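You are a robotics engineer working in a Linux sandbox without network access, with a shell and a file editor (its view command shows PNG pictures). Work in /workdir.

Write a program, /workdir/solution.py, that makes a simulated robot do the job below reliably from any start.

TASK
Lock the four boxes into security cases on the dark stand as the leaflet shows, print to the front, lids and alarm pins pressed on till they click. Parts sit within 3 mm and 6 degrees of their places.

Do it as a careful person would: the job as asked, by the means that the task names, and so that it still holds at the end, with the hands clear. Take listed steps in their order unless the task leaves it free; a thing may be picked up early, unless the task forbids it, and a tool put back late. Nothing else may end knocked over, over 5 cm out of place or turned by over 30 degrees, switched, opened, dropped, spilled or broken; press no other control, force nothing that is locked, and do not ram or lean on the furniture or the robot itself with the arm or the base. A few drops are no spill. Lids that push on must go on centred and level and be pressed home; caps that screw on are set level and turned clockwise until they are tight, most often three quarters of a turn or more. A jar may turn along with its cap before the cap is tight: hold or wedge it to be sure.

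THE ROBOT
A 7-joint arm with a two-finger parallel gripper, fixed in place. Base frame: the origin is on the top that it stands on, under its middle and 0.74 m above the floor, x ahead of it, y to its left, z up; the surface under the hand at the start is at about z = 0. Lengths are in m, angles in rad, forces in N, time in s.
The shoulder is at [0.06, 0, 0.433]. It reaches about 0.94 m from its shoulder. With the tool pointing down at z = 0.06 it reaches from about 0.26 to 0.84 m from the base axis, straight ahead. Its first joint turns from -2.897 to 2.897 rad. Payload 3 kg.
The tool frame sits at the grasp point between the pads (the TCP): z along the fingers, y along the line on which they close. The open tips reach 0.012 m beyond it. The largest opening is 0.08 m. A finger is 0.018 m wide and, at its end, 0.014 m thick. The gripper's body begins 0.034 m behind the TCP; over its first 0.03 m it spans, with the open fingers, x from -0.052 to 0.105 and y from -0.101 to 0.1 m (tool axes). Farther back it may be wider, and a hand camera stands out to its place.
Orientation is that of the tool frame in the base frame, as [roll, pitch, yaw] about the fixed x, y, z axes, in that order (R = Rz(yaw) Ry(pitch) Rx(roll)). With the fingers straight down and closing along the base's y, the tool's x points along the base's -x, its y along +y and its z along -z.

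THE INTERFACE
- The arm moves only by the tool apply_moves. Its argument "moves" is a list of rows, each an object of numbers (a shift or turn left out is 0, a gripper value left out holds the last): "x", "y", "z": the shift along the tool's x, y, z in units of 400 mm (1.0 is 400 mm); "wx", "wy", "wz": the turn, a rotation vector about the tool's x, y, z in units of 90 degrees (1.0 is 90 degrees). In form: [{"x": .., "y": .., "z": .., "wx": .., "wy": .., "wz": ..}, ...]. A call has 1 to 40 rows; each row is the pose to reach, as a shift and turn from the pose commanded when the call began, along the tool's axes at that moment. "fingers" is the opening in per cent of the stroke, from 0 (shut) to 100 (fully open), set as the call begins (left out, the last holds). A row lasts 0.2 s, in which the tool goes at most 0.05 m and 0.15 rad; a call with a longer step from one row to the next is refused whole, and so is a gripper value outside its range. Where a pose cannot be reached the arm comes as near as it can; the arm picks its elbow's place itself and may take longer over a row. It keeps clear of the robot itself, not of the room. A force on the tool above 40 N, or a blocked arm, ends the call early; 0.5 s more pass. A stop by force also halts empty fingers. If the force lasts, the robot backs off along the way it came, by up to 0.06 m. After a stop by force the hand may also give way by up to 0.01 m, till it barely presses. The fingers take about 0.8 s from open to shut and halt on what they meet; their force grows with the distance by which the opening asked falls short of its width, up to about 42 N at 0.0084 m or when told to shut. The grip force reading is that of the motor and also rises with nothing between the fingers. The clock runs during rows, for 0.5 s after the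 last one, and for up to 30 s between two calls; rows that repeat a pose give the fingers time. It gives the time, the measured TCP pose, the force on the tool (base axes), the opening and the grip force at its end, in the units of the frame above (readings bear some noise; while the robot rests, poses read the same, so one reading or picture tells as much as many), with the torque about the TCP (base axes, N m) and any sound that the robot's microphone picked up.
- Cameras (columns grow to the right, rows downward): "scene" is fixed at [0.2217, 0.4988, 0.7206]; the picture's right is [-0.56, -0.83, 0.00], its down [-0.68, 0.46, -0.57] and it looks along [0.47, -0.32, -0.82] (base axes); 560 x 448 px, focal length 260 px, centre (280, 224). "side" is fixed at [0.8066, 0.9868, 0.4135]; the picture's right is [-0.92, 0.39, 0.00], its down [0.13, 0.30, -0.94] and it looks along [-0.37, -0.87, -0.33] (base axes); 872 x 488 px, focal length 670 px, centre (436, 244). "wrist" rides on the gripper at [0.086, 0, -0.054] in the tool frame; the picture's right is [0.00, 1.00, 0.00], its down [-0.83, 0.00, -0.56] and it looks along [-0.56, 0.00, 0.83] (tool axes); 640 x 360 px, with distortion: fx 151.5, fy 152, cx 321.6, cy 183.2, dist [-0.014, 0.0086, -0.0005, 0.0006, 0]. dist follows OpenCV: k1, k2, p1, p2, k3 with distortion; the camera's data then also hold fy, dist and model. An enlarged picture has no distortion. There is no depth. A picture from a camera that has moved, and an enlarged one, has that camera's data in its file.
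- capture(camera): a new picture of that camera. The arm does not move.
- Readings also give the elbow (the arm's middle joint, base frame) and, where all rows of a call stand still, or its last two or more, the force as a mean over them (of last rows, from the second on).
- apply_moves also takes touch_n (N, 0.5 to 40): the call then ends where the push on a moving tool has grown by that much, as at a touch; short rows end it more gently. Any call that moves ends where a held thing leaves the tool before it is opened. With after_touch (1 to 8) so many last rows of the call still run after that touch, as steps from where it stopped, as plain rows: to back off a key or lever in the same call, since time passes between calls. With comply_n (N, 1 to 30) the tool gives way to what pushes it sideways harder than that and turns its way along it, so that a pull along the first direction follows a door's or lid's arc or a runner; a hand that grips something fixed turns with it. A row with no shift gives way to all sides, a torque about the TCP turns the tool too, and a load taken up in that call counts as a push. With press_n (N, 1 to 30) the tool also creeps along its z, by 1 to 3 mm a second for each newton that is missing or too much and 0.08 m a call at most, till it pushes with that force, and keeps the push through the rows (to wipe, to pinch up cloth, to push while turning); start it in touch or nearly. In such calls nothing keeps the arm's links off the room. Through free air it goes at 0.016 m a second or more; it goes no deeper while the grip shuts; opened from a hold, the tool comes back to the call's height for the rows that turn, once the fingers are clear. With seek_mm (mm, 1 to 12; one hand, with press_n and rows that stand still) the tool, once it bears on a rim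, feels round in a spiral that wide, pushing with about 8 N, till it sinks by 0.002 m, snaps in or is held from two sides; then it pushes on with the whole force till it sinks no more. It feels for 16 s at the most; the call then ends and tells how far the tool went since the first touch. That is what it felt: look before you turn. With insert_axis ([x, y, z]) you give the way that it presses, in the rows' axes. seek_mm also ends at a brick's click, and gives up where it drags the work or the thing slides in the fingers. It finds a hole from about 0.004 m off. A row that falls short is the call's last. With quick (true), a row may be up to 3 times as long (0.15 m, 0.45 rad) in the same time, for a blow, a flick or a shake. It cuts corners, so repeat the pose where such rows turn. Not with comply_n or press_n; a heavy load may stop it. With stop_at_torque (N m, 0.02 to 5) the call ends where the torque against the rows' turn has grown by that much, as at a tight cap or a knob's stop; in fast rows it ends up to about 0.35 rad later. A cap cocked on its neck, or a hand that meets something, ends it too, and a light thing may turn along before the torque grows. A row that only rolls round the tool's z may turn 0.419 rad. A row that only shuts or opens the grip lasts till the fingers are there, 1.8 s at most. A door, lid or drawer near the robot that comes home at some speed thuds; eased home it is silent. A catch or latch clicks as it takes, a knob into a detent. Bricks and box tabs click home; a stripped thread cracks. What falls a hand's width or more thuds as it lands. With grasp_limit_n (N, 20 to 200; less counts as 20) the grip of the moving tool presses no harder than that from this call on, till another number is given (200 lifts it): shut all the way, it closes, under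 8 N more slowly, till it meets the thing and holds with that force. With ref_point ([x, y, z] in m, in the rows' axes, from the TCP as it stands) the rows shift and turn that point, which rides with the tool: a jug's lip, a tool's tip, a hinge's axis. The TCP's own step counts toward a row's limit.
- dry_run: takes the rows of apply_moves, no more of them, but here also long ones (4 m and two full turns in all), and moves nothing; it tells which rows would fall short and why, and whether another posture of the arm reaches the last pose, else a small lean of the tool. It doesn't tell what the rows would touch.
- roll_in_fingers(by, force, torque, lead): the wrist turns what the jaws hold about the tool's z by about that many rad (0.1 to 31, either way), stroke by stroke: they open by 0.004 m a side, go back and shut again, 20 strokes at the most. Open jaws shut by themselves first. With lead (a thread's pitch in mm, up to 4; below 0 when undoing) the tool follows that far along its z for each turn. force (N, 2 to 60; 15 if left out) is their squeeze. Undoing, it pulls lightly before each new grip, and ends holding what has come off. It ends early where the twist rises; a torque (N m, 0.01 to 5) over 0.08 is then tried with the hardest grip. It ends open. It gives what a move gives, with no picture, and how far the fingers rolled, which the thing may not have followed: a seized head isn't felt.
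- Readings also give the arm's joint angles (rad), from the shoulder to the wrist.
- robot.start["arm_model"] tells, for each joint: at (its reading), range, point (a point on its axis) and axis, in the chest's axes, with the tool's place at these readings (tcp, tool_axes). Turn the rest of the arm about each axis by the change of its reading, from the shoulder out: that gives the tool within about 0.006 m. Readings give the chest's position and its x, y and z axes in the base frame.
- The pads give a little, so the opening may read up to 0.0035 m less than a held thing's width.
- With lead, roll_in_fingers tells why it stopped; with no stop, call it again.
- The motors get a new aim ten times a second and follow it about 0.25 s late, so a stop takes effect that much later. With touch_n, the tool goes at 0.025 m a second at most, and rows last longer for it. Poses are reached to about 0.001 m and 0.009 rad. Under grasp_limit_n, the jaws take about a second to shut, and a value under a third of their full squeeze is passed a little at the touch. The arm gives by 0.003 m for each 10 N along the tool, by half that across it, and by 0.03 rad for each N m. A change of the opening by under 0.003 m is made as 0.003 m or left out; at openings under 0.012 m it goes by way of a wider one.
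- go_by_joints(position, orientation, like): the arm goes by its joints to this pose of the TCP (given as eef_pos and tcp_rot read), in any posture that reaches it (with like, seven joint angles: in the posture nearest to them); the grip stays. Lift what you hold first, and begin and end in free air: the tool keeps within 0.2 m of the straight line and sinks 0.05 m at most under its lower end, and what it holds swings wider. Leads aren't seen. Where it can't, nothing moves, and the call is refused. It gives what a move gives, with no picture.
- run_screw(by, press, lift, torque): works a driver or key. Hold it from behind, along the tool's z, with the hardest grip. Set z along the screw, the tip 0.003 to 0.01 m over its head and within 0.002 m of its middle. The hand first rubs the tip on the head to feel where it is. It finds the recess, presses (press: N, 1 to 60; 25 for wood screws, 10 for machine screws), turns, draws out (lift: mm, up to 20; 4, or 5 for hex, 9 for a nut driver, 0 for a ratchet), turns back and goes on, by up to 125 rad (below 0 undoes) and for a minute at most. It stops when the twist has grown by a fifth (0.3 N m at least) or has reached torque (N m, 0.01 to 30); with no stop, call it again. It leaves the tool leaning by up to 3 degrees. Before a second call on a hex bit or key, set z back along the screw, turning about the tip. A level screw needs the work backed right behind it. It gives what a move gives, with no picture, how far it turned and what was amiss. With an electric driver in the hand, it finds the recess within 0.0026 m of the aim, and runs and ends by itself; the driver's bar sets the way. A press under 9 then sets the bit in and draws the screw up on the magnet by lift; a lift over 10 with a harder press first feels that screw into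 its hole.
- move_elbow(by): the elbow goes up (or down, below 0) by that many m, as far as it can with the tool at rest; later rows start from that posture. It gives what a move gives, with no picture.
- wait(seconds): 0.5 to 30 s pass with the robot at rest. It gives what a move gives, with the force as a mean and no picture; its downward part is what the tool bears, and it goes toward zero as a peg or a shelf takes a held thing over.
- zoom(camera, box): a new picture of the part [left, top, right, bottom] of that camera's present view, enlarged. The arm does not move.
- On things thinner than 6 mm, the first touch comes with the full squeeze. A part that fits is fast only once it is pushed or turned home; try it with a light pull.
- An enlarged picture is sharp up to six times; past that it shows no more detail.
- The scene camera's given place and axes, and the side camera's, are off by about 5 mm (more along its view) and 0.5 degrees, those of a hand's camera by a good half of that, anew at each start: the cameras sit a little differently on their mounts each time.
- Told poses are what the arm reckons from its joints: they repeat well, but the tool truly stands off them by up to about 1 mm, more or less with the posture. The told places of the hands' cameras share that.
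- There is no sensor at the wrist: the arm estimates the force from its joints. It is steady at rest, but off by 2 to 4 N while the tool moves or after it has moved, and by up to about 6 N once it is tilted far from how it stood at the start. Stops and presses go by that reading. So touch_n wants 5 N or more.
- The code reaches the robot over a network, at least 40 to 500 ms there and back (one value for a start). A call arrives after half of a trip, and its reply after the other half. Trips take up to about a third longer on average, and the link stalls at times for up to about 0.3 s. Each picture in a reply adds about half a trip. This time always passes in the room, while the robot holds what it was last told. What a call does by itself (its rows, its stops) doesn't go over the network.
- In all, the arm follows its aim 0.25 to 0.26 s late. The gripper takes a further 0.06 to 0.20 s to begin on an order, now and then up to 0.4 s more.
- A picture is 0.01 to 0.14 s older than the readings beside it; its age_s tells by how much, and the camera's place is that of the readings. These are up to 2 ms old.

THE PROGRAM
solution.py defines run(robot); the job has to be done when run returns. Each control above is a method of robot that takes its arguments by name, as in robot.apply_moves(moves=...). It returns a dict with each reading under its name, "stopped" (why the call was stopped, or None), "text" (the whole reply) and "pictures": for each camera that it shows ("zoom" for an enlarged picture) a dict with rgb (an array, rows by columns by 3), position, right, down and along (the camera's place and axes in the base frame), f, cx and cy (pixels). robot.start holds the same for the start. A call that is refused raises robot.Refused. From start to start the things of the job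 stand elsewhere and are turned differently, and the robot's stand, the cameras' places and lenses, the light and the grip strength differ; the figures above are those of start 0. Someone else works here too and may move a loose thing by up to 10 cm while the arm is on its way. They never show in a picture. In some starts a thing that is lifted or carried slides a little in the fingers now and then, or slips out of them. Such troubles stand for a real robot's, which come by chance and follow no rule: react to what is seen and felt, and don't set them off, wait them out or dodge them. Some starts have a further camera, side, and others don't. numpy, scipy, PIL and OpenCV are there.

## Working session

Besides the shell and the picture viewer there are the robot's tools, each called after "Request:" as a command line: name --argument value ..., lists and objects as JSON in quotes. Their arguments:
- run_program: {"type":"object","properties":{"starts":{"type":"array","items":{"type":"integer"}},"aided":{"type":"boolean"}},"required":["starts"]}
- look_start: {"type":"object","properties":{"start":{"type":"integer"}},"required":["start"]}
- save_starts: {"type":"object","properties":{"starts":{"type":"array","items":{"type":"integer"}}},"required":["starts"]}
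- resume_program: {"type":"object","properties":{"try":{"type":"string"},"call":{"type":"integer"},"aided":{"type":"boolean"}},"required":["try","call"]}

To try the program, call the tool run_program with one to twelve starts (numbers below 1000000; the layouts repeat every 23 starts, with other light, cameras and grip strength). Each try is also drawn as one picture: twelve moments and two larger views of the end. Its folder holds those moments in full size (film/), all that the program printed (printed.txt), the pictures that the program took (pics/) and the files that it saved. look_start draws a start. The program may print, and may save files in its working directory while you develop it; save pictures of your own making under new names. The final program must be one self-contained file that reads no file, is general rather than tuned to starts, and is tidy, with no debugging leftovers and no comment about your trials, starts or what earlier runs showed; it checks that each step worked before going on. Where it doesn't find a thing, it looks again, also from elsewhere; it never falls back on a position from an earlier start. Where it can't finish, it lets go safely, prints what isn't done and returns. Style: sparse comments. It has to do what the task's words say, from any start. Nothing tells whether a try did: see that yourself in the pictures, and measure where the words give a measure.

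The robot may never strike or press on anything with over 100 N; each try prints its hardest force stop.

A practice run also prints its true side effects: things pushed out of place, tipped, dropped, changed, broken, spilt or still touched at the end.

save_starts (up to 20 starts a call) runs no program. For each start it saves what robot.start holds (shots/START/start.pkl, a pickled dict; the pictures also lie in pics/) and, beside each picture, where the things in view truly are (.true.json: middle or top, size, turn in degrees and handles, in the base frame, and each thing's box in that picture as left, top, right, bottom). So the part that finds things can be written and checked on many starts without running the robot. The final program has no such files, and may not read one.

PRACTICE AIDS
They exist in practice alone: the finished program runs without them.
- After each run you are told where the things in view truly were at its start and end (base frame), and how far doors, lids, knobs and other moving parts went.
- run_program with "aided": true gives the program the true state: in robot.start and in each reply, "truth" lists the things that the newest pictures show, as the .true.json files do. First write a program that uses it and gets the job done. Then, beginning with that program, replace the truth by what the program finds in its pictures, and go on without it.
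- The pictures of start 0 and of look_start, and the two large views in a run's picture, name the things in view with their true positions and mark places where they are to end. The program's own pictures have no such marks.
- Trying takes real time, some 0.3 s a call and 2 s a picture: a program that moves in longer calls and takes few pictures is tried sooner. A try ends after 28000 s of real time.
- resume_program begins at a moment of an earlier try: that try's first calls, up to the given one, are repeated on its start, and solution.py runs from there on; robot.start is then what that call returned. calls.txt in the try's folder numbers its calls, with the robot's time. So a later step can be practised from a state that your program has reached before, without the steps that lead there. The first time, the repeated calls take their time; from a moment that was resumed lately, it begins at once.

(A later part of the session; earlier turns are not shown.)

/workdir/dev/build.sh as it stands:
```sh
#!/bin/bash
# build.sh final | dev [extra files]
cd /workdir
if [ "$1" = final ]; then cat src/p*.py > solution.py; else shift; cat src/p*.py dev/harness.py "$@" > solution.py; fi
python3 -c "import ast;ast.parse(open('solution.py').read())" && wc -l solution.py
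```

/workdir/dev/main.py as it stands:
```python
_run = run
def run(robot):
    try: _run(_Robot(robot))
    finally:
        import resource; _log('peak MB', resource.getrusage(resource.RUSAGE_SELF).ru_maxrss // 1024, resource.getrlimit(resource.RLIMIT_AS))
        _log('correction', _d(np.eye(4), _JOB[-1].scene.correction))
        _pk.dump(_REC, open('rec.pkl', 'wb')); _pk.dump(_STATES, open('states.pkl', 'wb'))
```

```bash
cd /workdir; dev/build.sh dev dev/main.py; cp -r src bak/src_1900; cat src/p1_geometry.py src/p2_things.py src/p3_arm.py
```

```text
1938 solution.py
"""Locks the four boxes into security cases: cases, boxes, lids, pins, in the leaflet's order.

Things are found by fitting their edges in the pictures. In each thing's own frame x points to
the right as seen from the front, y to the back and z up. Lengths are in m.
"""
import contextlib
import itertools

import cv2
import numpy as np
from scipy.spatial.transform import Rotation

X, Y, Z = np.eye(3)


class Trouble(Exception):
    """A step that did not work."""


class NoWay(Trouble):
    """A place that the arm cannot get to."""


# ---------------------------------------------------------------- geometry

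def frame(shift=(0, 0, 0), turn=(0, 0, 0)):
    shift, turn = np.broadcast_arrays(np.asarray(shift, float), np.asarray(turn, float))
    T = np.zeros(shift.shape[:-1] + (4, 4))
    T[..., :3, :3] = Rotation.from_rotvec(turn.reshape(-1, 3).copy()).as_matrix().reshape(T[..., :3, :3].shape)
    T[..., :3, 3], T[..., 3, 3] = shift, 1
    return T


def axes(x, y, z, origin):
    T = np.zeros(np.shape(x)[:-1] + (4, 4))
    T[..., :3, :] = np.stack(np.broadcast_arrays(x, y, z, origin), -1)
    T[..., 3, 3] = 1
    return T


def inv(T):
    return np.linalg.inv(T)


def place(T, points):
    return points @ np.swapaxes(T[..., :3, :3], -1, -2) + (T[:3, 3] if T.ndim == 2 else T[..., None, :3, 3])


def raised(T, height):
    return frame(np.multiply.outer(height, Z)) @ T


def turn_of(T):
    return Rotation.from_matrix(T[:3, :3]).as_rotvec()


def yaw_of(T):
    return np.arctan2(T[1, 0] - T[0, 1], T[0, 0] + T[1, 1])


def apart(A, B):
    """Distance and angle between two poses."""
    return np.linalg.norm(A[:3, 3] - B[:3, 3]), np.linalg.norm(turn_of(inv(A) @ B))


def dot(a, b):
    return (a * b).sum(-1)


def unit(v):
    return v / np.maximum(np.linalg.norm(v, axis=-1, keepdims=True), 1e-12)


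class Blocks:
    """Oriented boxes, each a centre frame and half sizes."""

    def __init__(self, T, half):
        self.T, self.half = T, half

    @staticmethod
    def of(*bounds):
        b = np.reshape(bounds, (-1, 3, 2)).astype(float)
        return Blocks(frame(b.mean(2)), (b[..., 1] - b[..., 0]) / 2)

    @staticmethod
    def join(many):
        many = [Blocks.of(), *many]
        return Blocks(np.concatenate([b.T for b in many]), np.concatenate([b.half for b in many]))

    def at(self, T):
        return Blocks(T[..., None, :, :] @ self.T, self.half)

    def corners(self):
        return place(self.T, self.half[:, None] * np.array(list(itertools.product((-1, 1), repeat=3)))).reshape(-1, 3)

    def near(self, points, reach):
        keep = self.distances(points.reshape(-1, 3)).min(0) < reach
        return Blocks(self.T[keep], self.half[keep])

    def distances(self, points):
        """Signed distance of each point (..., 3) from each box."""
        local = np.einsum('...ni,...nij->...nj', points[..., None, :] - self.T[..., :3, 3], self.T[..., :3, :3])
        out = np.abs(local) - self.half
        return np.linalg.norm(np.maximum(out, 0), axis=-1) + np.minimum(out.max(-1), 0)

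    def gap(self, other):
        """Least gap between these boxes (in any number of poses) and the others, by separating axes."""
        M = inv(self.T)[..., None, :, :] @ other.T
        R, t = M[..., :3, :3], M[..., :3, 3, None]
        Q, a, b = np.abs(R), self.half[..., None, :, None], other.half[:, None, :]
        p, q = [1, 2, 0], [2, 0, 1]
        own = (np.abs(t) - a)[..., 0] - (Q * b).sum(-1)
        theirs = np.abs((R * t).sum(-2)) - (Q * a).sum(-2) - other.half
        crossed = (np.abs(t[..., q, :] * R[..., p, :] - t[..., p, :] * R[..., q, :])
                   - a[..., p, :] * Q[..., q, :] - a[..., q, :] * Q[..., p, :]
                   - b[..., p] * Q[..., q] - b[..., q] * Q[..., p])
        crossed = np.where(Q < .99, crossed / np.sqrt(np.maximum(1 - Q ** 2, .01)), -1)
        gaps = np.maximum(np.maximum(own, theirs).max(-1), crossed.max((-1, -2)))
        return gaps.min((-1, -2), initial=1)

    def hide(self, eye, points, slack=.0003):
        """Which points lie behind a box as seen from the eye."""
        back = inv(self.T)
        start = place(back, eye[None])
        way = place(back, points) - start
        way[np.abs(way) < 1e-9] = 1e-9
        half = self.half[:, None] - slack
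        t0, t1 = (-half - start) / way, (half - start) / way
        enter, leave = np.minimum(t0, t1).max(-1), np.maximum(t0, t1).min(-1)
        return ((enter < leave) & (enter < 1) & (leave > 0)).any(0)


# ---------------------------------------------------------------- the things

WALL, FLOOR, TAB, TAB_HALF, HOLE_OUT, CAP, PLUG = .003, .004, .022, .01, .011, .014, .007
STAND_TOP, POCKET_FLOOR, PLAY = .026, .008, .00075
HEAD, HEAD_RADIUS, SHANK, SHANK_RADIUS = .0155, .0094, .0315, .0022
HALVES = {'tall': (.025, .02, .102), 'wide': (.041, .017, .07)}
ROWS, COLUMNS = {'wide': -.04, 'tall': .04}, (-.07, .055)


def ring(x0, x1, y0, y1, z):
    corners = [(x0, y0, z), (x1, y0, z), (x1, y1, z), (x0, y1, z)]
    return list(zip(corners, corners[1:] + corners[:1]))


def uprights(x0, x1, y0, y1, z0, z1):
    return [((x, y, z0), (x, y, z1)) for x in (x0, x1) for y in (y0, y1)]


def cuboid(*b):
    return ring(*b[:5]) + ring(*b[:4], b[5]) + uprights(*b)


def circle(x, z, radius, n=16):
    a = np.linspace(0, 2 * np.pi, n + 1)
    points = np.c_[x + radius * np.cos(a) / np.cos(np.pi / n), radius * np.sin(a) / np.cos(np.pi / n), z + 0 * a]
    return list(zip(points, points[1:]))


class Kind:
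    """A shape: edges that show, solids that hide, and a hull to keep clear of.

    Parts also have zones to grip (bounds, closing axes, depths of the fingertips), rests (directions that
    may point up when they are set down, best first), and some have rounds (cylinders whose outlines show),
    a hue (degrees, least saturation), or pale patches of print.
    """

    def __init__(self, name, edges, solids, hull=None, zones=(), rests=(), rounds=(), hue=None, patches=None):
        self.name, self.zones, self.rests, self.rounds, self.hue, self.patches = name, zones, rests, rounds, hue, patches
        self.edges = np.reshape(edges, (-1, 2, 3)).astype(float)
        self.tops = self.edges[self.edges[..., 2].min(1) > self.edges[..., 2].max(initial=0) - (.0035 if rounds else .002)]
        self.solids = solids if isinstance(solids, Blocks) else Blocks.of(*solids)
        self.hull = Blocks.of(*hull) if hull else self.solids

    @staticmethod
    def group(members):
        """One shape made of (kind, pose) pairs."""
        whole = Kind(members[0][0].name, np.concatenate([place(T, kind.edges) for kind, T in members]),
                     Blocks.join([kind.solids.at(T) for kind, T in members]))
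        whole.tops = np.concatenate([place(T, kind.tops) for kind, T in members])
        return whole


def case_kind(size):
    a, b, h = HALVES[size]
    block, body = (a, a + TAB, -TAB_HALF, TAB_HALF, h - TAB, h - .0002), (-a, a, -b, b, 0, h)
    bar, u, v = .0033, a + .0003, b + .0003
    rim = [(-u, u, -v, bar - v), (-u, u, v - bar, v), (-u, bar - u, -v, v), (u - bar, u, -v, v)]
    posts = [(x, x + bar, y, y + bar, 0, h - WALL) for x in (-u, u - bar) for y in (-v, v - bar)]
    edges = cuboid(*block) + circle(a + HOLE_OUT, h, .0046) + [e for p in posts for e in uprights(*p)]
    for z in (h, h - WALL):
        edges += ring(-u, u, -v, v, z) + ring(bar - u, u - bar, bar - v, v - bar, z)
    dips = (.016, .012, .0095)
    zones = [(body, (0, 1, 2), dips), ((-a,) + block[1:], (0,), dips)]
    return Kind(size + ' case', edges, [block] + posts + [r + (h - WALL, h) for r in rim], [body, block], zones, (Z, X, Y, -Y))


def box_kind(size):
    a, b, h = np.array(HALVES[size]) - (.0045, .0045, .013)
    u, v = a - .0003, b - (.0005 if size == 'wide' else .0002)
    body, seen = (-a, a, -b, b, 0, h), (-u, u, -v, v, .0003, h - .0003)
    hue, *lines = {'tall': ((268, .15), (.012, .06, .0665), (.0165, .0495, .0565), (.01, .0165, .0215)),
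                   'wide': ((212, .3), (.0295, .0395, .047), (.0185, .0275, .0355), (.017, .0085, .016))}[size]
    patches = Blocks.of(*[(-w, w, -b - .002, .002 - b, z0, z1) for w, z0, z1 in lines], (-.016, .016, b - .002, b + .002, .007, .025))
    return Kind(size + ' box', cuboid(*seen), [seen], [body], [(body, (0, 1, 2), (.012, .0095))], (Z, X, -X, Y, -Y), hue=hue, patches=patches)


def lid_kind(size):
    a, b, _ = HALVES[size]
    cap, tab = (-a, a, -b, b, 0, CAP), (a, a + TAB, -TAB_HALF, TAB_HALF, 0, CAP)
    seen = (.0005 - a, a - .0005, .0005 - b, b - .0005, .0004, CAP - .0004)
    plug = (WALL - a, a - WALL, WALL - b, b - WALL, -PLUG, 0)
    edges = cuboid(*seen) + cuboid(*tab) + cuboid(*plug) + circle(a + HOLE_OUT, CAP, .0048) + circle(a + HOLE_OUT, 0, .003)
    zones = [(cap, (1,), (.012,)), (tab, (1,), (.012,)), ((-a,) + tab[1:], (0,), (.012,)), (plug[:5] + (CAP,), (2,), (.012,))]
    return Kind(size + ' lid', edges, [seen, tab, plug], [cap, tab, plug], zones, (Z, X))


def drum(radius, z0, z1):
    a, b = radius * np.cos(np.pi / 16), radius * np.sin(np.pi / 16) + .0003
    return [Blocks.of((-a, a, -b, b, z0, z1)).at(frame(turn=k * np.pi / 8 * Z)) for k in range(8)]


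def pin_kind():
    r, s, shoulder, flat = HEAD_RADIUS, SHANK_RADIUS, HEAD - .0032, .0061
    head, shank = (-r, r, -r, r, 0, HEAD), (-s, s, -s, s, -SHANK, 0)
    edges = circle(0, HEAD, flat) + circle(0, shoulder, r, 32) + circle(0, 0, r, 32)
    zones = [(head, (1,), (.0135, .016)), (head, (2,), (.0062,)), (shank[:5] + (-.002,), (1,), (.008, .004))]
    return Kind('pin', edges, Blocks.join(drum(r, 0, shoulder) + drum(flat, 0, HEAD)), [head, shank], zones, (Z, X),
                [(r, 0, shoulder), (s, .002 - SHANK, 0)], hue=(0, .3))


def pocketed(slab, pockets):
    """The solids of a slab with rows of pockets (x0, x1, y0, y1, floor) in it."""
    x0, x1, y0, y1, _, top = slab
    solids, done = [(*slab[:5], pockets[0][4])], y0
    for row in sorted({p[2:4] for p in pockets}):
        cuts = [x0, *sorted(x for p in pockets if p[2:4] == row for x in p[:2]), x1]
        solids += [(x0, x1, done, row[0], 0, top)] + [(*cuts[k:k + 2], row[0] - .001, row[1] + .001, 0, top) for k in range(0, len(cuts), 2)]
        done = row[1]
    return solids + [(x0, x1, done, y1, 0, top)]


def stand_kind():
    slab = (-.13, .13, -.075, .075, 0, STAND_TOP)
    edges, pockets = cuboid(*slab)[4:], []
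    for (size, y), x in itertools.product(ROWS.items(), COLUMNS):
        a, b = np.add(HALVES[size][:2], PLAY + .002)
        pockets.append((x - a, x + a, y - b, y + b, POCKET_FLOOR))
        edges += ring(*pockets[-1][:4], STAND_TOP) + ring(x - a + .002, x + a - .002, y - b + .002, y + b - .002, STAND_TOP - .003)
    return Kind('stand', edges, pocketed(slab, pockets), [slab])


def tray_kind(name, slabs, parts):
    pockets = []
    for part, (x, y, _) in parts[:4]:
        a, b = part.hull.half[0, :2] + (-.0015 if part in LIDS.values() else .0025)
        pockets.append((x - a, x + a, y - b, y + b, .004))
    edges = [e for s in slabs for e in ring(*s[:4], s[5])] + [e for p in pockets for e in ring(*p[:4], slabs[0][5])]
    tray = Kind(name, edges, pocketed(slabs[0], pockets) + slabs[1:], slabs)
    tray.tops, tray.parts = tray.edges[:4 * len(slabs)], parts
    return tray


def leaflet_kind():
    lean = frame(turn=1.075 * X)
    board = Blocks.of((-.21, .21, 0, .3, -.004, 0)).at(lean)
    leaflet = Kind('leaflet', place(lean, np.array(ring(-.21, .21, 0, .3, 0))), board)
    leaflet.tops = leaflet.edges
    return leaflet


CASES, BOXES, LIDS = ({size: make(size) for size in HALVES} for make in (case_kind, box_kind, lid_kind))
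PIN, STAND, LEAFLET = pin_kind(), stand_kind(), leaflet_kind()
TRAYS = [
    tray_kind('box tray', [(-.106, .106, -.082, .068, 0, .016), (-.106, .106, -.128, -.082, 0, .037)],
              [(BOXES[s], (x, y, .004)) for s, y in ROWS.items() for x in (-.05, .05)]
              + [(PIN, (x, -.105, .037)) for x in (-.075, -.025, .025, .075)]),
    tray_kind('case tray', [(-.119, .119, -.07, .07, 0, .016)],
              [(CASES[s], (x, y, .004)) for s, y in ROWS.items() for x in (-.0735, .0515)]),
    tray_kind('lid tray', [(-.12, .12, -.065, .065, 0, .012)],
              [(LIDS[s], (x, y, .012)) for s, y in ROWS.items() for x in (-.0735, .0515)]),
]


class Thing:
    """Something on the table, with its pose and the thing that it sits in."""

    def __init__(self, kind, T, seat=None):
        self.kind, self.T, self.seat = kind, T, seat
        self.fitted = self.lost = self.stray = False
        self.troubles, self.bad_grips = 0, []

    def within(self, other):
        return self is other or (self.seat is not None and self.seat.within(other))

    def middle(self):
        return place(self.T, self.kind.hull.T[0, :3, 3])

    def root(self):
        return self if self.seat is None else self.seat.root()


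# ---------------------------------------------------------------- the arm's shape

SHOULDER = np.array([.06, 0, .433])
UPPER, KNEE, FORE, WRIST, REACH = .316, .0825, .384, .088, .207
LIMITS = np.array([[-2.862, 2.862], [-1.727, 1.727], [-2.862, 2.862], [.55, 3.036],
                   [-2.862, 2.862], [-.575, 3.124], [-3.647, 2.076]])
BATCH = 200
TIP, PAD_BACK, PAD_HALF, STROKE = .012, -.0045, .009, .08
CAMERA = frame((.092, 0, -.064), -.597 * Y)
STALK = frame((.056, 0, -.081), -.42 * Y)
HAND = Blocks.join([
    Blocks.of((-.019, .019, -.103, .103, -.06, -.034), (-.023, .023, -.103, .106, -.125, -.06),
              (-.032, .032, -.045, .045, -.11, -.075), (-.053, -.03, -.017, .017, -.081, -.043),
              (-.04, .04, -.09, .045, -.14, -.108)),
    Blocks.of((-.013, .013, -.013, .013, -.013, .013)).at(CAMERA),
    Blocks.of((-.035, .035, -.005, .005, -.005, .005)).at(STALK)])
HAND_FRONT = Blocks(HAND.T[:2], HAND.half[:2])
TABLE = Blocks.of((-2, 2, -2, 2, -.1, 0))
MOUNT = Blocks.of((-.11, .11, -.11, .11, 0, .07), (-.2, .14, -.125, .22, .07, .1), (-.09, .125, -.095, .095, .1, .115),
                  (-.19, -.11, .13, .21, .1, 1.2))
# The arm keeps a little farther from its own plate and trunk than their true size.
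PLATE = Blocks(MOUNT.T, MOUNT.half + .005)
CEILING = Blocks.of((-2, 2, -2, 2, .86, 1))
WALLS = Blocks.of((-2, 2, 0, .5, 0, 1), (-2, 2, -.15, .5, .66, 1))
TRUNK = np.array([[.06, 0, z, r] for z, r in ((.12, .084), (.16, .081), (.2, .076), (.24, .072), (.28, .07),
                                              (.32, .07), (.36, .066), (.4, .06))] + [[0, 0, .13, .1]])


def fingers(width):
    """The two fingers at the given openings, in the tool frame."""
    part = Blocks.of((-PAD_HALF, PAD_HALF, 0, .0145, PAD_BACK, TIP), (-.0105, .0105, .008, .021, -.018, PAD_BACK),
                     (-.0105, .0105, .012, .027, -.034, -.018))
    side = frame(np.multiply.outer(width, Y / 2))[..., None, :, :] @ part.T
    return Blocks(np.concatenate([side, frame(turn=np.pi * Z) @ side], -3), np.tile(part.half, (2, 1)))


def forward(q):
    """Tool pose, balls round the outer links and balls round the shoulder, for joint angles (..., 7)."""
    c, s = np.cos(q)[..., None], np.sin(q)[..., None]
    c, s = np.moveaxis(c, -2, 0), np.moveaxis(s, -2, 0)
    a2 = c[0] * Y - s[0] * X
    a3 = s[1] * (c[0] * X + s[0] * Y) + c[1] * Z
    a4 = c[2] * a2 + s[2] * np.cross(a3, a2)
    ahead = np.cross(a4, a3)
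    a5 = c[3] * a3 + s[3] * ahead
    a6 = c[4] * a4 + s[4] * np.cross(a5, a4)
    across = np.cross(a6, a5)
    z, out = c[5] * a5 + s[5] * across, s[5] * a5 - c[5] * across
    x = -c[6] * out - s[6] * np.cross(z, out)
    elbow = SHOULDER + UPPER * a3 + KNEE * ahead
    wrist = elbow + FORE * a5 - KNEE * np.cross(a4, a5)
    flange = wrist + WRIST * out

    def balls(*items):
        return np.stack([np.concatenate([p, np.full(p.shape[:-1] + (1,), r)], -1) for p, r in items], -2)

    outer = balls((wrist, .05), (wrist + .075 * a6, .05), (wrist - .08 * a5 + .085 * a6, .044),
                  (wrist - .15 * a5 + .07 * a6, .035), (wrist - .23 * a5, .058), (wrist + .045 * out, .05),
                  (flange - .045 * z, .045), (flange, .046), (flange + .055 * z, .046),
                  (elbow + .05 * a4, .06), (elbow - .05 * a4, .06), (SHOULDER + .19 * a3, .06))
    inner = balls((SHOULDER + .065 * a2, .06), (SHOULDER - .065 * a2, .06), (SHOULDER - .04 * a2 - .06 * Z, .06),
                  (SHOULDER + .04 * a2 + .06 * a3, .06))
    return axes(x, np.cross(z, x), z, flange + REACH * z), outer, inner


def postures(T, step=.16):
    """Joint angles (..., n, 7) along all self-motions that give the tool poses T; NaN where there are none."""
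    last, bend, flip = (g.ravel() for g in np.meshgrid(np.arange(LIMITS[6, 0] + .1, LIMITS[6, 1], step), (1, -1), (1, -1)))
    x, y, z, tcp = (T[..., None, :3, k] for k in range(4))
    out = np.sin(last)[:, None] * y - np.cos(last)[:, None] * x
    span = tcp - REACH * z - WRIST * out - SHOULDER
    k0, k1 = UPPER * FORE - KNEE ** 2, KNEE * (UPPER + FORE)
    with np.errstate(invalid='ignore'):
        q4 = np.arctan2(k1, k0) + np.arccos((dot(span, span) - UPPER ** 2 - FORE ** 2 - 2 * KNEE ** 2) / 2 / np.hypot(k0, k1))
        c4, s4 = np.cos(q4)[..., None], np.sin(q4)[..., None]
        along, aside = FORE + UPPER * c4 + KNEE * s4, KNEE * c4 - UPPER * s4 - KNEE
        q6 = np.arctan2(dot(span, out), dot(span, z)) + bend * np.arccos(along[..., 0] / np.hypot(dot(span, out), dot(span, z)))
        q6 = (q6 + 2) % (2 * np.pi) - 2
        a5 = np.cos(q6)[..., None] * z + np.sin(q6)[..., None] * out
        side = (span - along * a5) / aside
        a3, a4, a6 = c4 * a5 - s4 * side, np.cross(a5, side), np.cross(out, z)
        q1, q2 = np.arctan2(flip * a3[..., 1], flip * a3[..., 0]), flip * np.arccos(a3[..., 2])
    a2 = np.cos(q1)[..., None] * Y - np.sin(q1)[..., None] * X
    q3 = np.arctan2(dot(np.cross(a2, a4), a3), dot(a2, a4))
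    q5 = np.arctan2(dot(np.cross(a4, a6), a5), dot(a4, a6))
    return np.stack([q1, q2, q3, q4, q5, q6, last + 0 * q1], -1)


def track(T, q):
    """The posture for the tool pose T that the arm comes to from q with the least motion, or None."""
    for _ in range(25):
        poses = forward(q + 1e-5 * np.eye(8, 7, -1))[0]
        errors = np.c_[(T - poses)[:, :3, 3], .3 * Rotation.from_matrix((T @ inv(poses))[:, :3, :3]).as_rotvec()]
        if np.linalg.norm(errors[0]) < 1e-4:
            return q
        J = (errors[0] - errors[1:]).T / 1e-5
        give = J * (np.minimum(q - LIMITS[:, 0], LIMITS[:, 1] - q) / .1).clip(.02, 1)
        q = (q + give.T @ np.linalg.solve(J @ give.T + 1e-4 * np.eye(6), errors[0])).clip(*LIMITS.T)
    return None


def arm_gaps(q, room):
    """Gap between the arm's links and the room, and between hand or forearm and the robot's own trunk."""
    T, outer, inner = forward(q)
    to_room = (room.distances(outer[..., :3]) - outer[..., 3:]).min((-1, -2), initial=1)
    trunk = np.concatenate([np.broadcast_to(TRUNK, q.shape[:-1] + TRUNK.shape), inner], -2)
    fore = outer[..., :9, None, :]
    links = np.linalg.norm(fore[..., :3] - trunk[..., None, :, :3], axis=-1) - fore[..., 3] - trunk[..., None, :, 3]
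    hand = Blocks.join([HAND, fingers(.03)]).distances(place(inv(T), trunk[..., :3])) - trunk[..., 3:]
    return to_room, np.minimum(links.min((-1, -2)), hand.min((-1, -2)))


def squeeze(gap, least, ample):
    """Cost of a tight gap: 0 when ample, 1 at the least that is allowed, infinite below."""
    return np.where(gap >= least, (np.maximum(ample - gap, 0) / (ample - least)) ** 2, np.inf)


def best_posture(T, room):
    """For runs of tool poses (n, m, 4, 4): the cost and the joint angles of the easiest posture along each."""
    if len(T) > BATCH:
        return tuple(map(np.concatenate, zip(*[best_posture(T[k:k + BATCH], room) for k in range(0, len(T), BATCH)])))
    q = postures(T)
    slack = np.nan_to_num(np.minimum(q - LIMITS[:, 0], LIMITS[:, 1] - q), nan=-1)
    cost = 1.5 * squeeze(slack, .03, np.array([.4, .3, .4, .2, .5, .35, .4])).sum(-1)
    cost += np.nan_to_num(q ** 2) @ [.01, 0, .1, 0, .1, 0, 0]
    cost = cost.max(1) + .15 * (swing := np.nan_to_num(np.ptp(q, axis=1)).max(-1)) ** 2 + 2 * swing ** 4
    rank = np.argsort(cost, 1)[:, :14]
    cost, q = np.take_along_axis(cost, rank, 1), np.take_along_axis(np.swapaxes(q, 1, 2), rank[..., None, None], 1)
    fine = np.isfinite(cost)
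    to_room, to_self = arm_gaps(q[fine], room)
    cost[fine] += (squeeze(to_room, .01, .04) + squeeze(to_self, .012, .04)).max(1)
    pick, rows = cost.argmin(1), np.arange(len(cost))
    return cost[rows, pick], q[rows, pick]
```

Request:
run_program --starts '[78,101,82,87,73,86]'

```text
start 78: the program ran to its end; ended at 845 s after 384 calls; force stops 0; side effects: none; picture: runs/029_start78/film.png
truly, at the start (base frame, m): security case stand middle [0.275, -0.022, 0.013], turned -143.0 degrees; tall security case middle [0.583, 0.155, 0.055], turned -136.0 degrees; face serum box middle [0.191, -0.269, 0.049], turned -135.0 degrees; tall security case middle [0.494, 0.068, 0.055], turned -136.0 degrees; face serum box middle [0.12, -0.339, 0.049], turned -135.0 degrees; wide security case middle [0.528, 0.213, 0.039], turned -136.0 degrees; whitening strips box middle [0.134, -0.212, 0.033], turned -135.0 degrees; wide security case middle [0.438, 0.125, 0.039], turned -136.0 degrees; whitening strips box middle [0.064, -0.283, 0.033], turned -135.0 degrees; short case lid middle [0.488, -0.12, 0.016], turned -136.0 degrees; alarm pin middle [0.0, -0.255, 0.03], turned -135.0 degrees; short case lid middle [0.398, -0.207, 0.016], turned -136.0 degrees; alarm pin middle [0.035, -0.219, 0.03], turned -135.0 degrees; long case lid middle [0.433, -0.062, 0.016], turned -136.0 degrees; alarm pin middle [0.071, -0.184, 0.03], turned -135.0 degrees; long case lid middle [0.343, -0.149, 0.016], turned -136.0 degrees
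truly, at the end (base frame, m): security case stand middle [0.297, -0.028, 0.013], turned -138.0 degrees; tall security case middle [0.274, -0.103, 0.059], turned -138.0 degrees; face serum box middle [0.375, -0.013, 0.057], turned -138.0 degrees; tall security case middle [0.368, -0.019, 0.059], turned -138.0 degrees; face serum box middle [0.283, -0.095, 0.057], turned -138.0 degrees; wide security case middle [0.221, -0.042, 0.043], turned -138.0 degrees; whitening strips box middle [0.322, 0.049, 0.041], turned -138.0 degrees; wide security case middle [0.314, 0.042, 0.043], turned -138.0 degrees; whitening strips box middle [0.229, -0.035, 0.041], turned -138.0 degrees; short case lid middle [0.274, -0.103, 0.114], turned -138.0 degrees; alarm pin middle [0.19, -0.069, 0.085], turned -75.0 degrees; short case lid middle [0.368, -0.019, 0.114], turned -138.0 degrees; alarm pin middle [0.284, 0.014, 0.085], turned -57.0 degrees; long case lid middle [0.314, 0.041, 0.082], turned -137.0 degrees; alarm pin middle [0.349, -0.036, 0.116], turned -38.0 degrees; long case lid middle [0.221, -0.042, 0.082], turned -138.0 degrees
All four boxes are locked in their cases.

start 101: the program ran to its end; ended at 912 s after 443 calls; force stops 0; side effects: none; picture: runs/029_start101/film.png
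truly, at the start (base frame, m): security case stand middle [0.275, -0.022, 0.013], turned -143.0 degrees; tall security case middle [0.583, 0.155, 0.055], turned -136.0 degrees; face serum box middle [0.191, -0.269, 0.049], turned -135.0 degrees; tall security case middle [0.494, 0.068, 0.055], turned -136.0 degrees; face serum box middle [0.12, -0.339, 0.049], turned -135.0 degrees; wide security case middle [0.528, 0.213, 0.039], turned -136.0 degrees; whitening strips box middle [0.134, -0.212, 0.033], turned -135.0 degrees; wide security case middle [0.438, 0.125, 0.039], turned -136.0 degrees; whitening strips box middle [0.064, -0.283, 0.033], turned -135.0 degrees; short case lid middle [0.488, -0.12, 0.016], turned -136.0 degrees; alarm pin middle [0.0, -0.255, 0.03], turned -135.0 degrees; short case lid middle [0.398, -0.207, 0.016], turned -136.0 degrees; alarm pin middle [0.035, -0.219, 0.03], turned -135.0 degrees; long case lid middle [0.433, -0.062, 0.016], turned -136.0 degrees; alarm pin middle [0.071, -0.184, 0.03], turned -135.0 degrees; long case lid middle [0.343, -0.149, 0.016], turned -136.0 degrees
truly, at the end (base frame, m): security case stand middle [0.298, -0.027, 0.013], turned -140.0 degrees; tall security case middle [0.274, -0.1, 0.059], turned -139.0 degrees; face serum box middle [0.281, -0.093, 0.057], turned -139.0 degrees; tall security case middle [0.368, -0.019, 0.059], turned -140.0 degrees; face serum box middle [0.375, -0.013, 0.057], turned -140.0 degrees; wide security case middle [0.222, -0.039, 0.043], turned -140.0 degrees; whitening strips box middle [0.326, 0.05, 0.041], turned -139.0 degrees; wide security case middle [0.317, 0.042, 0.043], turned -139.0 degrees; whitening strips box middle [0.231, -0.031, 0.041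], turned -140.0 degrees; short case lid middle [0.273, -0.1, 0.114], turned -140.0 degrees; alarm pin middle [0.191, -0.065, 0.085], turned 4.0 degrees; short case lid middle [0.368, -0.02, 0.114], turned -139.0 degrees; alarm pin middle [0.286, 0.015, 0.085], turned 75.0 degrees; long case lid middle [0.317, 0.042, 0.082], turned -139.0 degrees; alarm pin middle [0.349, -0.036, 0.116], turned -60.0 degrees; long case lid middle [0.222, -0.039, 0.082], turned -140.0 degrees
the wide case does not go in
All four boxes are locked in their cases.

start 82: the program ran to its end; ended at 789 s after 375 calls; force stops 0; side effects: none; picture: runs/029_start82/film.png
truly, at the start (base frame, m): security case stand middle [0.45, 0.15, 0.013], turned -134.0 degrees; tall security case middle [0.749, 0.339, 0.055], turned -135.0 degrees; face serum box middle [0.368, -0.092, 0.049], turned -135.0 degrees; tall security case middle [0.66, 0.25, 0.055], turned -135.0 degrees; face serum box middle [0.297, -0.163, 0.049], turned -135.0 degrees; wide security case middle [0.692, 0.395, 0.039], turned -135.0 degrees; whitening strips box middle [0.311, -0.035, 0.033], turned -135.0 degrees; wide security case middle [0.604, 0.307, 0.039], turned -135.0 degrees; whitening strips box middle [0.24, -0.106, 0.033], turned -135.0 degrees; short case lid middle [0.627, 0.024, 0.016], turned -131.0 degrees; alarm pin middle [0.177, -0.078, 0.03], turned -135.0 degrees; short case lid middle [0.545, -0.07, 0.016], turned -131.0 degrees; alarm pin middle [0.212, -0.042, 0.03], turned -135.0 degrees; long case lid middle [0.566, 0.077, 0.016], turned -131.0 degrees; alarm pin middle [0.247, -0.007, 0.03], turned -135.0 degrees; long case lid middle [0.484, -0.018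, 0.016], turned -131.0 degrees
truly, at the end (base frame, m): security case stand middle [0.45, 0.15, 0.013], turned -134.0 degrees; tall security case middle [0.52, 0.165, 0.059], turned -134.0 degrees; face serum box middle [0.44, 0.082, 0.057], turned -134.0 degrees; tall security case middle [0.432, 0.075, 0.059], turned -134.0 degrees; face serum box middle [0.527, 0.174, 0.057], turned -134.0 degrees; wide security case middle [0.375, 0.131, 0.043], turned -134.0 degrees; whitening strips box middle [0.469, 0.229, 0.041], turned -135.0 degrees; wide security case middle [0.461, 0.22, 0.043], turned -134.0 degrees; whitening strips box middle [0.383, 0.139, 0.041], turned -134.0 degrees; short case lid middle [0.432, 0.075, 0.114], turned -134.0 degrees; alarm pin middle [0.502, 0.147, 0.117], turned -116.0 degrees; short case lid middle [0.52, 0.165, 0.114], turned -134.0 degrees; alarm pin middle [0.432, 0.191, 0.085], turned 68.0 degrees; long case lid middle [0.461, 0.22, 0.082], turned -134.0 degrees; alarm pin middle [0.415, 0.057, 0.116], turned -133.0 degrees; long case lid middle [0.375, 0.131, 0.082], turned -134.0 degrees
the part slipped out of the fingers
the part slipped out of the fingers
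All four boxes are locked in their cases.

start 87: the program ran to its end; ended at 623 s after 306 calls; force stops 0; side effects: none; picture: runs/029_start87/film.png
truly, at the start (base frame, m): security case stand middle [0.458, 0.143, 0.013], turned -136.0 degrees; tall security case middle [0.749, 0.339, 0.055], turned -135.0 degrees; face serum box middle [0.368, -0.092, 0.049], turned -135.0 degrees; tall security case middle [0.66, 0.25, 0.055], turned -135.0 degrees; face serum box middle [0.297, -0.163, 0.049], turned -135.0 degrees; wide security case middle [0.692, 0.395, 0.039], turned -135.0 degrees; whitening strips box middle [0.311, -0.035, 0.033], turned -135.0 degrees; wide security case middle [0.604, 0.307, 0.039], turned -135.0 degrees; whitening strips box middle [0.24, -0.106, 0.033], turned -135.0 degrees; short case lid middle [0.652, 0.057, 0.016], turned -135.0 degrees; alarm pin middle [0.177, -0.078, 0.03], turned -135.0 degrees; short case lid middle [0.564, -0.031, 0.016], turned -135.0 degrees; alarm pin middle [0.212, -0.042, 0.03], turned -135.0 degrees; long case lid middle [0.596, 0.114, 0.016], turned -135.0 degrees; alarm pin middle [0.247, -0.007, 0.03], turned -135.0 degrees; long case lid middle [0.507, 0.025, 0.016], turned -135.0 degrees
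truly, at the end (base frame, m): security case stand middle [0.458, 0.143, 0.013], turned -136.0 degrees; tall security case middle [0.528, 0.156, 0.059], turned -135.0 degrees; face serum box middle [0.448, 0.076, 0.057], turned -136.0 degrees; tall security case middle [0.44, 0.068, 0.059], turned -136.0 degrees; face serum box middle [0.536, 0.164, 0.057], turned -138.0 degrees; wide security case middle [0.473, 0.213, 0.043], turned -137.0 degrees; whitening strips box middle [0.482, 0.221, 0.041], turned -137.0 degrees; wide security case middle [0.384, 0.126, 0.043], turned -136.0 degrees; whitening strips box middle [0.392, 0.134, 0.041], turned -136.0 degrees; short case lid middle [0.44, 0.068, 0.114], turned -136.0 degrees; alarm pin middle [0.511, 0.138, 0.117], turned -100.0 degrees; short case lid middle [0.528, 0.156, 0.114], turned -135.0 degrees; alarm pin middle [0.443, 0.185, 0.085], turned 65.0 degrees; long case lid middle [0.473, 0.213, 0.082], turned -137.0 degrees; alarm pin middle [0.422, 0.051, 0.116], turned -155.0 degrees; long case lid middle [0.384, 0.126, 0.082], turned -136.0 degrees
All four boxes are locked in their cases.

start 73: the program ran to its end; ended at 709 s after 340 calls; force stops 0; side effects: none; picture: runs/029_start73/film.png
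truly, at the start (base frame, m): security case stand middle [0.185, 0.459, 0.013], turned -94.0 degrees; tall security case middle [0.29, 0.819, 0.055], turned -90.0 degrees; face serum box middle [0.325, 0.245, 0.049], turned -90.0 degrees; tall security case middle [0.29, 0.694, 0.055], turned -90.0 degrees; face serum box middle [0.325, 0.145, 0.049], turned -90.0 degrees; wide security case middle [0.21, 0.819, 0.039], turned -90.0 degrees; whitening strips box middle [0.245, 0.245, 0.033], turned -90.0 degrees; wide security case middle [0.21, 0.694, 0.039], turned -90.0 degrees; whitening strips box middle [0.245, 0.145, 0.033], turned -90.0 degrees; short case lid middle [0.43, 0.534, 0.016], turned -98.0 degrees; alarm pin middle [0.18, 0.12, 0.03], turned -90.0 degrees; short case lid middle [0.412, 0.411, 0.016], turned -98.0 degrees; alarm pin middle [0.18, 0.17, 0.03], turned -90.0 degrees; long case lid middle [0.351, 0.546, 0.016], turned -98.0 degrees; alarm pin middle [0.18, 0.22, 0.03], turned -90.0 degrees; long case lid middle [0.333, 0.422, 0.016], turned -98.0 degrees
truly, at the end (base frame, m): security case stand middle [0.185, 0.459, 0.013], turned -94.0 degrees; tall security case middle [0.229, 0.514, 0.059], turned -94.0 degrees; face serum box middle [0.221, 0.402, 0.057], turned -95.0 degrees; tall security case middle [0.221, 0.39, 0.059], turned -94.0 degrees; face serum box middle [0.229, 0.525, 0.057], turned -94.0 degrees; wide security case middle [0.149, 0.52, 0.043], turned -94.0 degrees; whitening strips box middle [0.15, 0.532, 0.041], turned -94.0 degrees; wide security case middle [0.141, 0.396, 0.043], turned -94.0 degrees; whitening strips box middle [0.141, 0.407, 0.041], turned -95.0 degrees; short case lid middle [0.221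, 0.39, 0.114], turned -94.0 degrees; alarm pin middle [0.18, 0.12, 0.03], turned -90.0 degrees; short case lid middle [0.229, 0.514, 0.114], turned -94.0 degrees; alarm pin middle [0.228, 0.489, 0.117], turned -34.0 degrees; long case lid middle [0.149, 0.52, 0.082], turned -94.0 degrees; alarm pin middle [0.219, 0.365, 0.116], turned -54.0 degrees; long case lid middle [0.203, 0.773, 0.027], turned 178.0 degrees
the part slipped out of the fingers
the part slipped out of the fingers
no grip on the wide lid
no grip on the wide lid
no grip on the wide lid
Not in place: 1 x wide lid, 1 x pin.

start 86: the program ran to its end; ended at 2384 s after 889 calls; force stops 0; side effects: none; picture: runs/029_start86/film.png
truly, at the start (base frame, m): security case stand middle [0.207, 0.476, 0.013], turned -88.0 degrees; tall security case middle [0.288, 0.819, 0.055], turned -86.0 degrees; face serum box middle [0.325, 0.245, 0.049], turned -90.0 degrees; tall security case middle [0.297, 0.694, 0.055], turned -86.0 degrees; face serum box middle [0.325, 0.145, 0.049], turned -90.0 degrees; wide security case middle [0.208, 0.813, 0.039], turned -86.0 degrees; whitening strips box middle [0.245, 0.245, 0.033], turned -90.0 degrees; wide security case middle [0.217, 0.688, 0.039], turned -86.0 degrees; whitening strips box middle [0.245, 0.145, 0.033], turned -90.0 degrees; short case lid middle [0.414, 0.512, 0.016], turned -87.0 degrees; alarm pin middle [0.18, 0.12, 0.03], turned -90.0 degrees; short case lid middle [0.42, 0.387, 0.016], turned -87.0 degrees; alarm pin middle [0.18, 0.17, 0.03], turned -90.0 degrees; long case lid middle [0.334, 0.508, 0.016], turned -87.0 degrees; alarm pin middle [0.18, 0.22, 0.03], turned -90.0 degrees; long case lid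 middle [0.341, 0.383, 0.016], turned -87.0 degrees
truly, at the end (base frame, m): security case stand middle [0.207, 0.476, 0.013], turned -88.0 degrees; tall security case middle [0.246, 0.536, 0.059], turned -88.0 degrees; face serum box middle [0.247, 0.424, 0.057], turned -88.0 degrees; tall security case middle [0.249, 0.412, 0.059], turned -88.0 degrees; face serum box middle [0.245, 0.546, 0.057], turned -88.0 degrees; wide security case middle [0.166, 0.533, 0.043], turned -88.0 degrees; whitening strips box middle [0.169, 0.42, 0.041], turned -88.0 degrees; wide security case middle [0.17, 0.408, 0.043], turned -88.0 degrees; whitening strips box middle [0.164, 0.544, 0.041], turned -87.0 degrees; short case lid middle [0.413, 0.512, 0.016], turned -87.0 degrees; alarm pin middle [0.18, 0.12, 0.03], turned -90.0 degrees; short case lid middle [0.246, 0.536, 0.114], turned -88.0 degrees; alarm pin middle [0.18, 0.17, 0.03], turned -90.0 degrees; long case lid middle [0.17, 0.408, 0.082], turned -88.0 degrees; alarm pin middle [0.18, 0.22, 0.03], turned -90.0 degrees; long case lid middle [0.166, 0.533, 0.082], turned -87.0 degrees
the part slipped out of the fingers
no grip on the tall lid
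no grip on the tall lid
no grip on the tall lid
no grip on the pin
no grip on the pin
no grip on the pin
no grip on the pin
no grip on the pin
no grip on the pin
no grip on the pin
no grip on the pin
no grip on the pin
no grip on the pin
no grip on the pin
no grip on the pin
no grip on the pin
no grip on the pin
no grip on the pin
no grip on the pin
Not in place: 1 x tall lid, 4 x pin.
```

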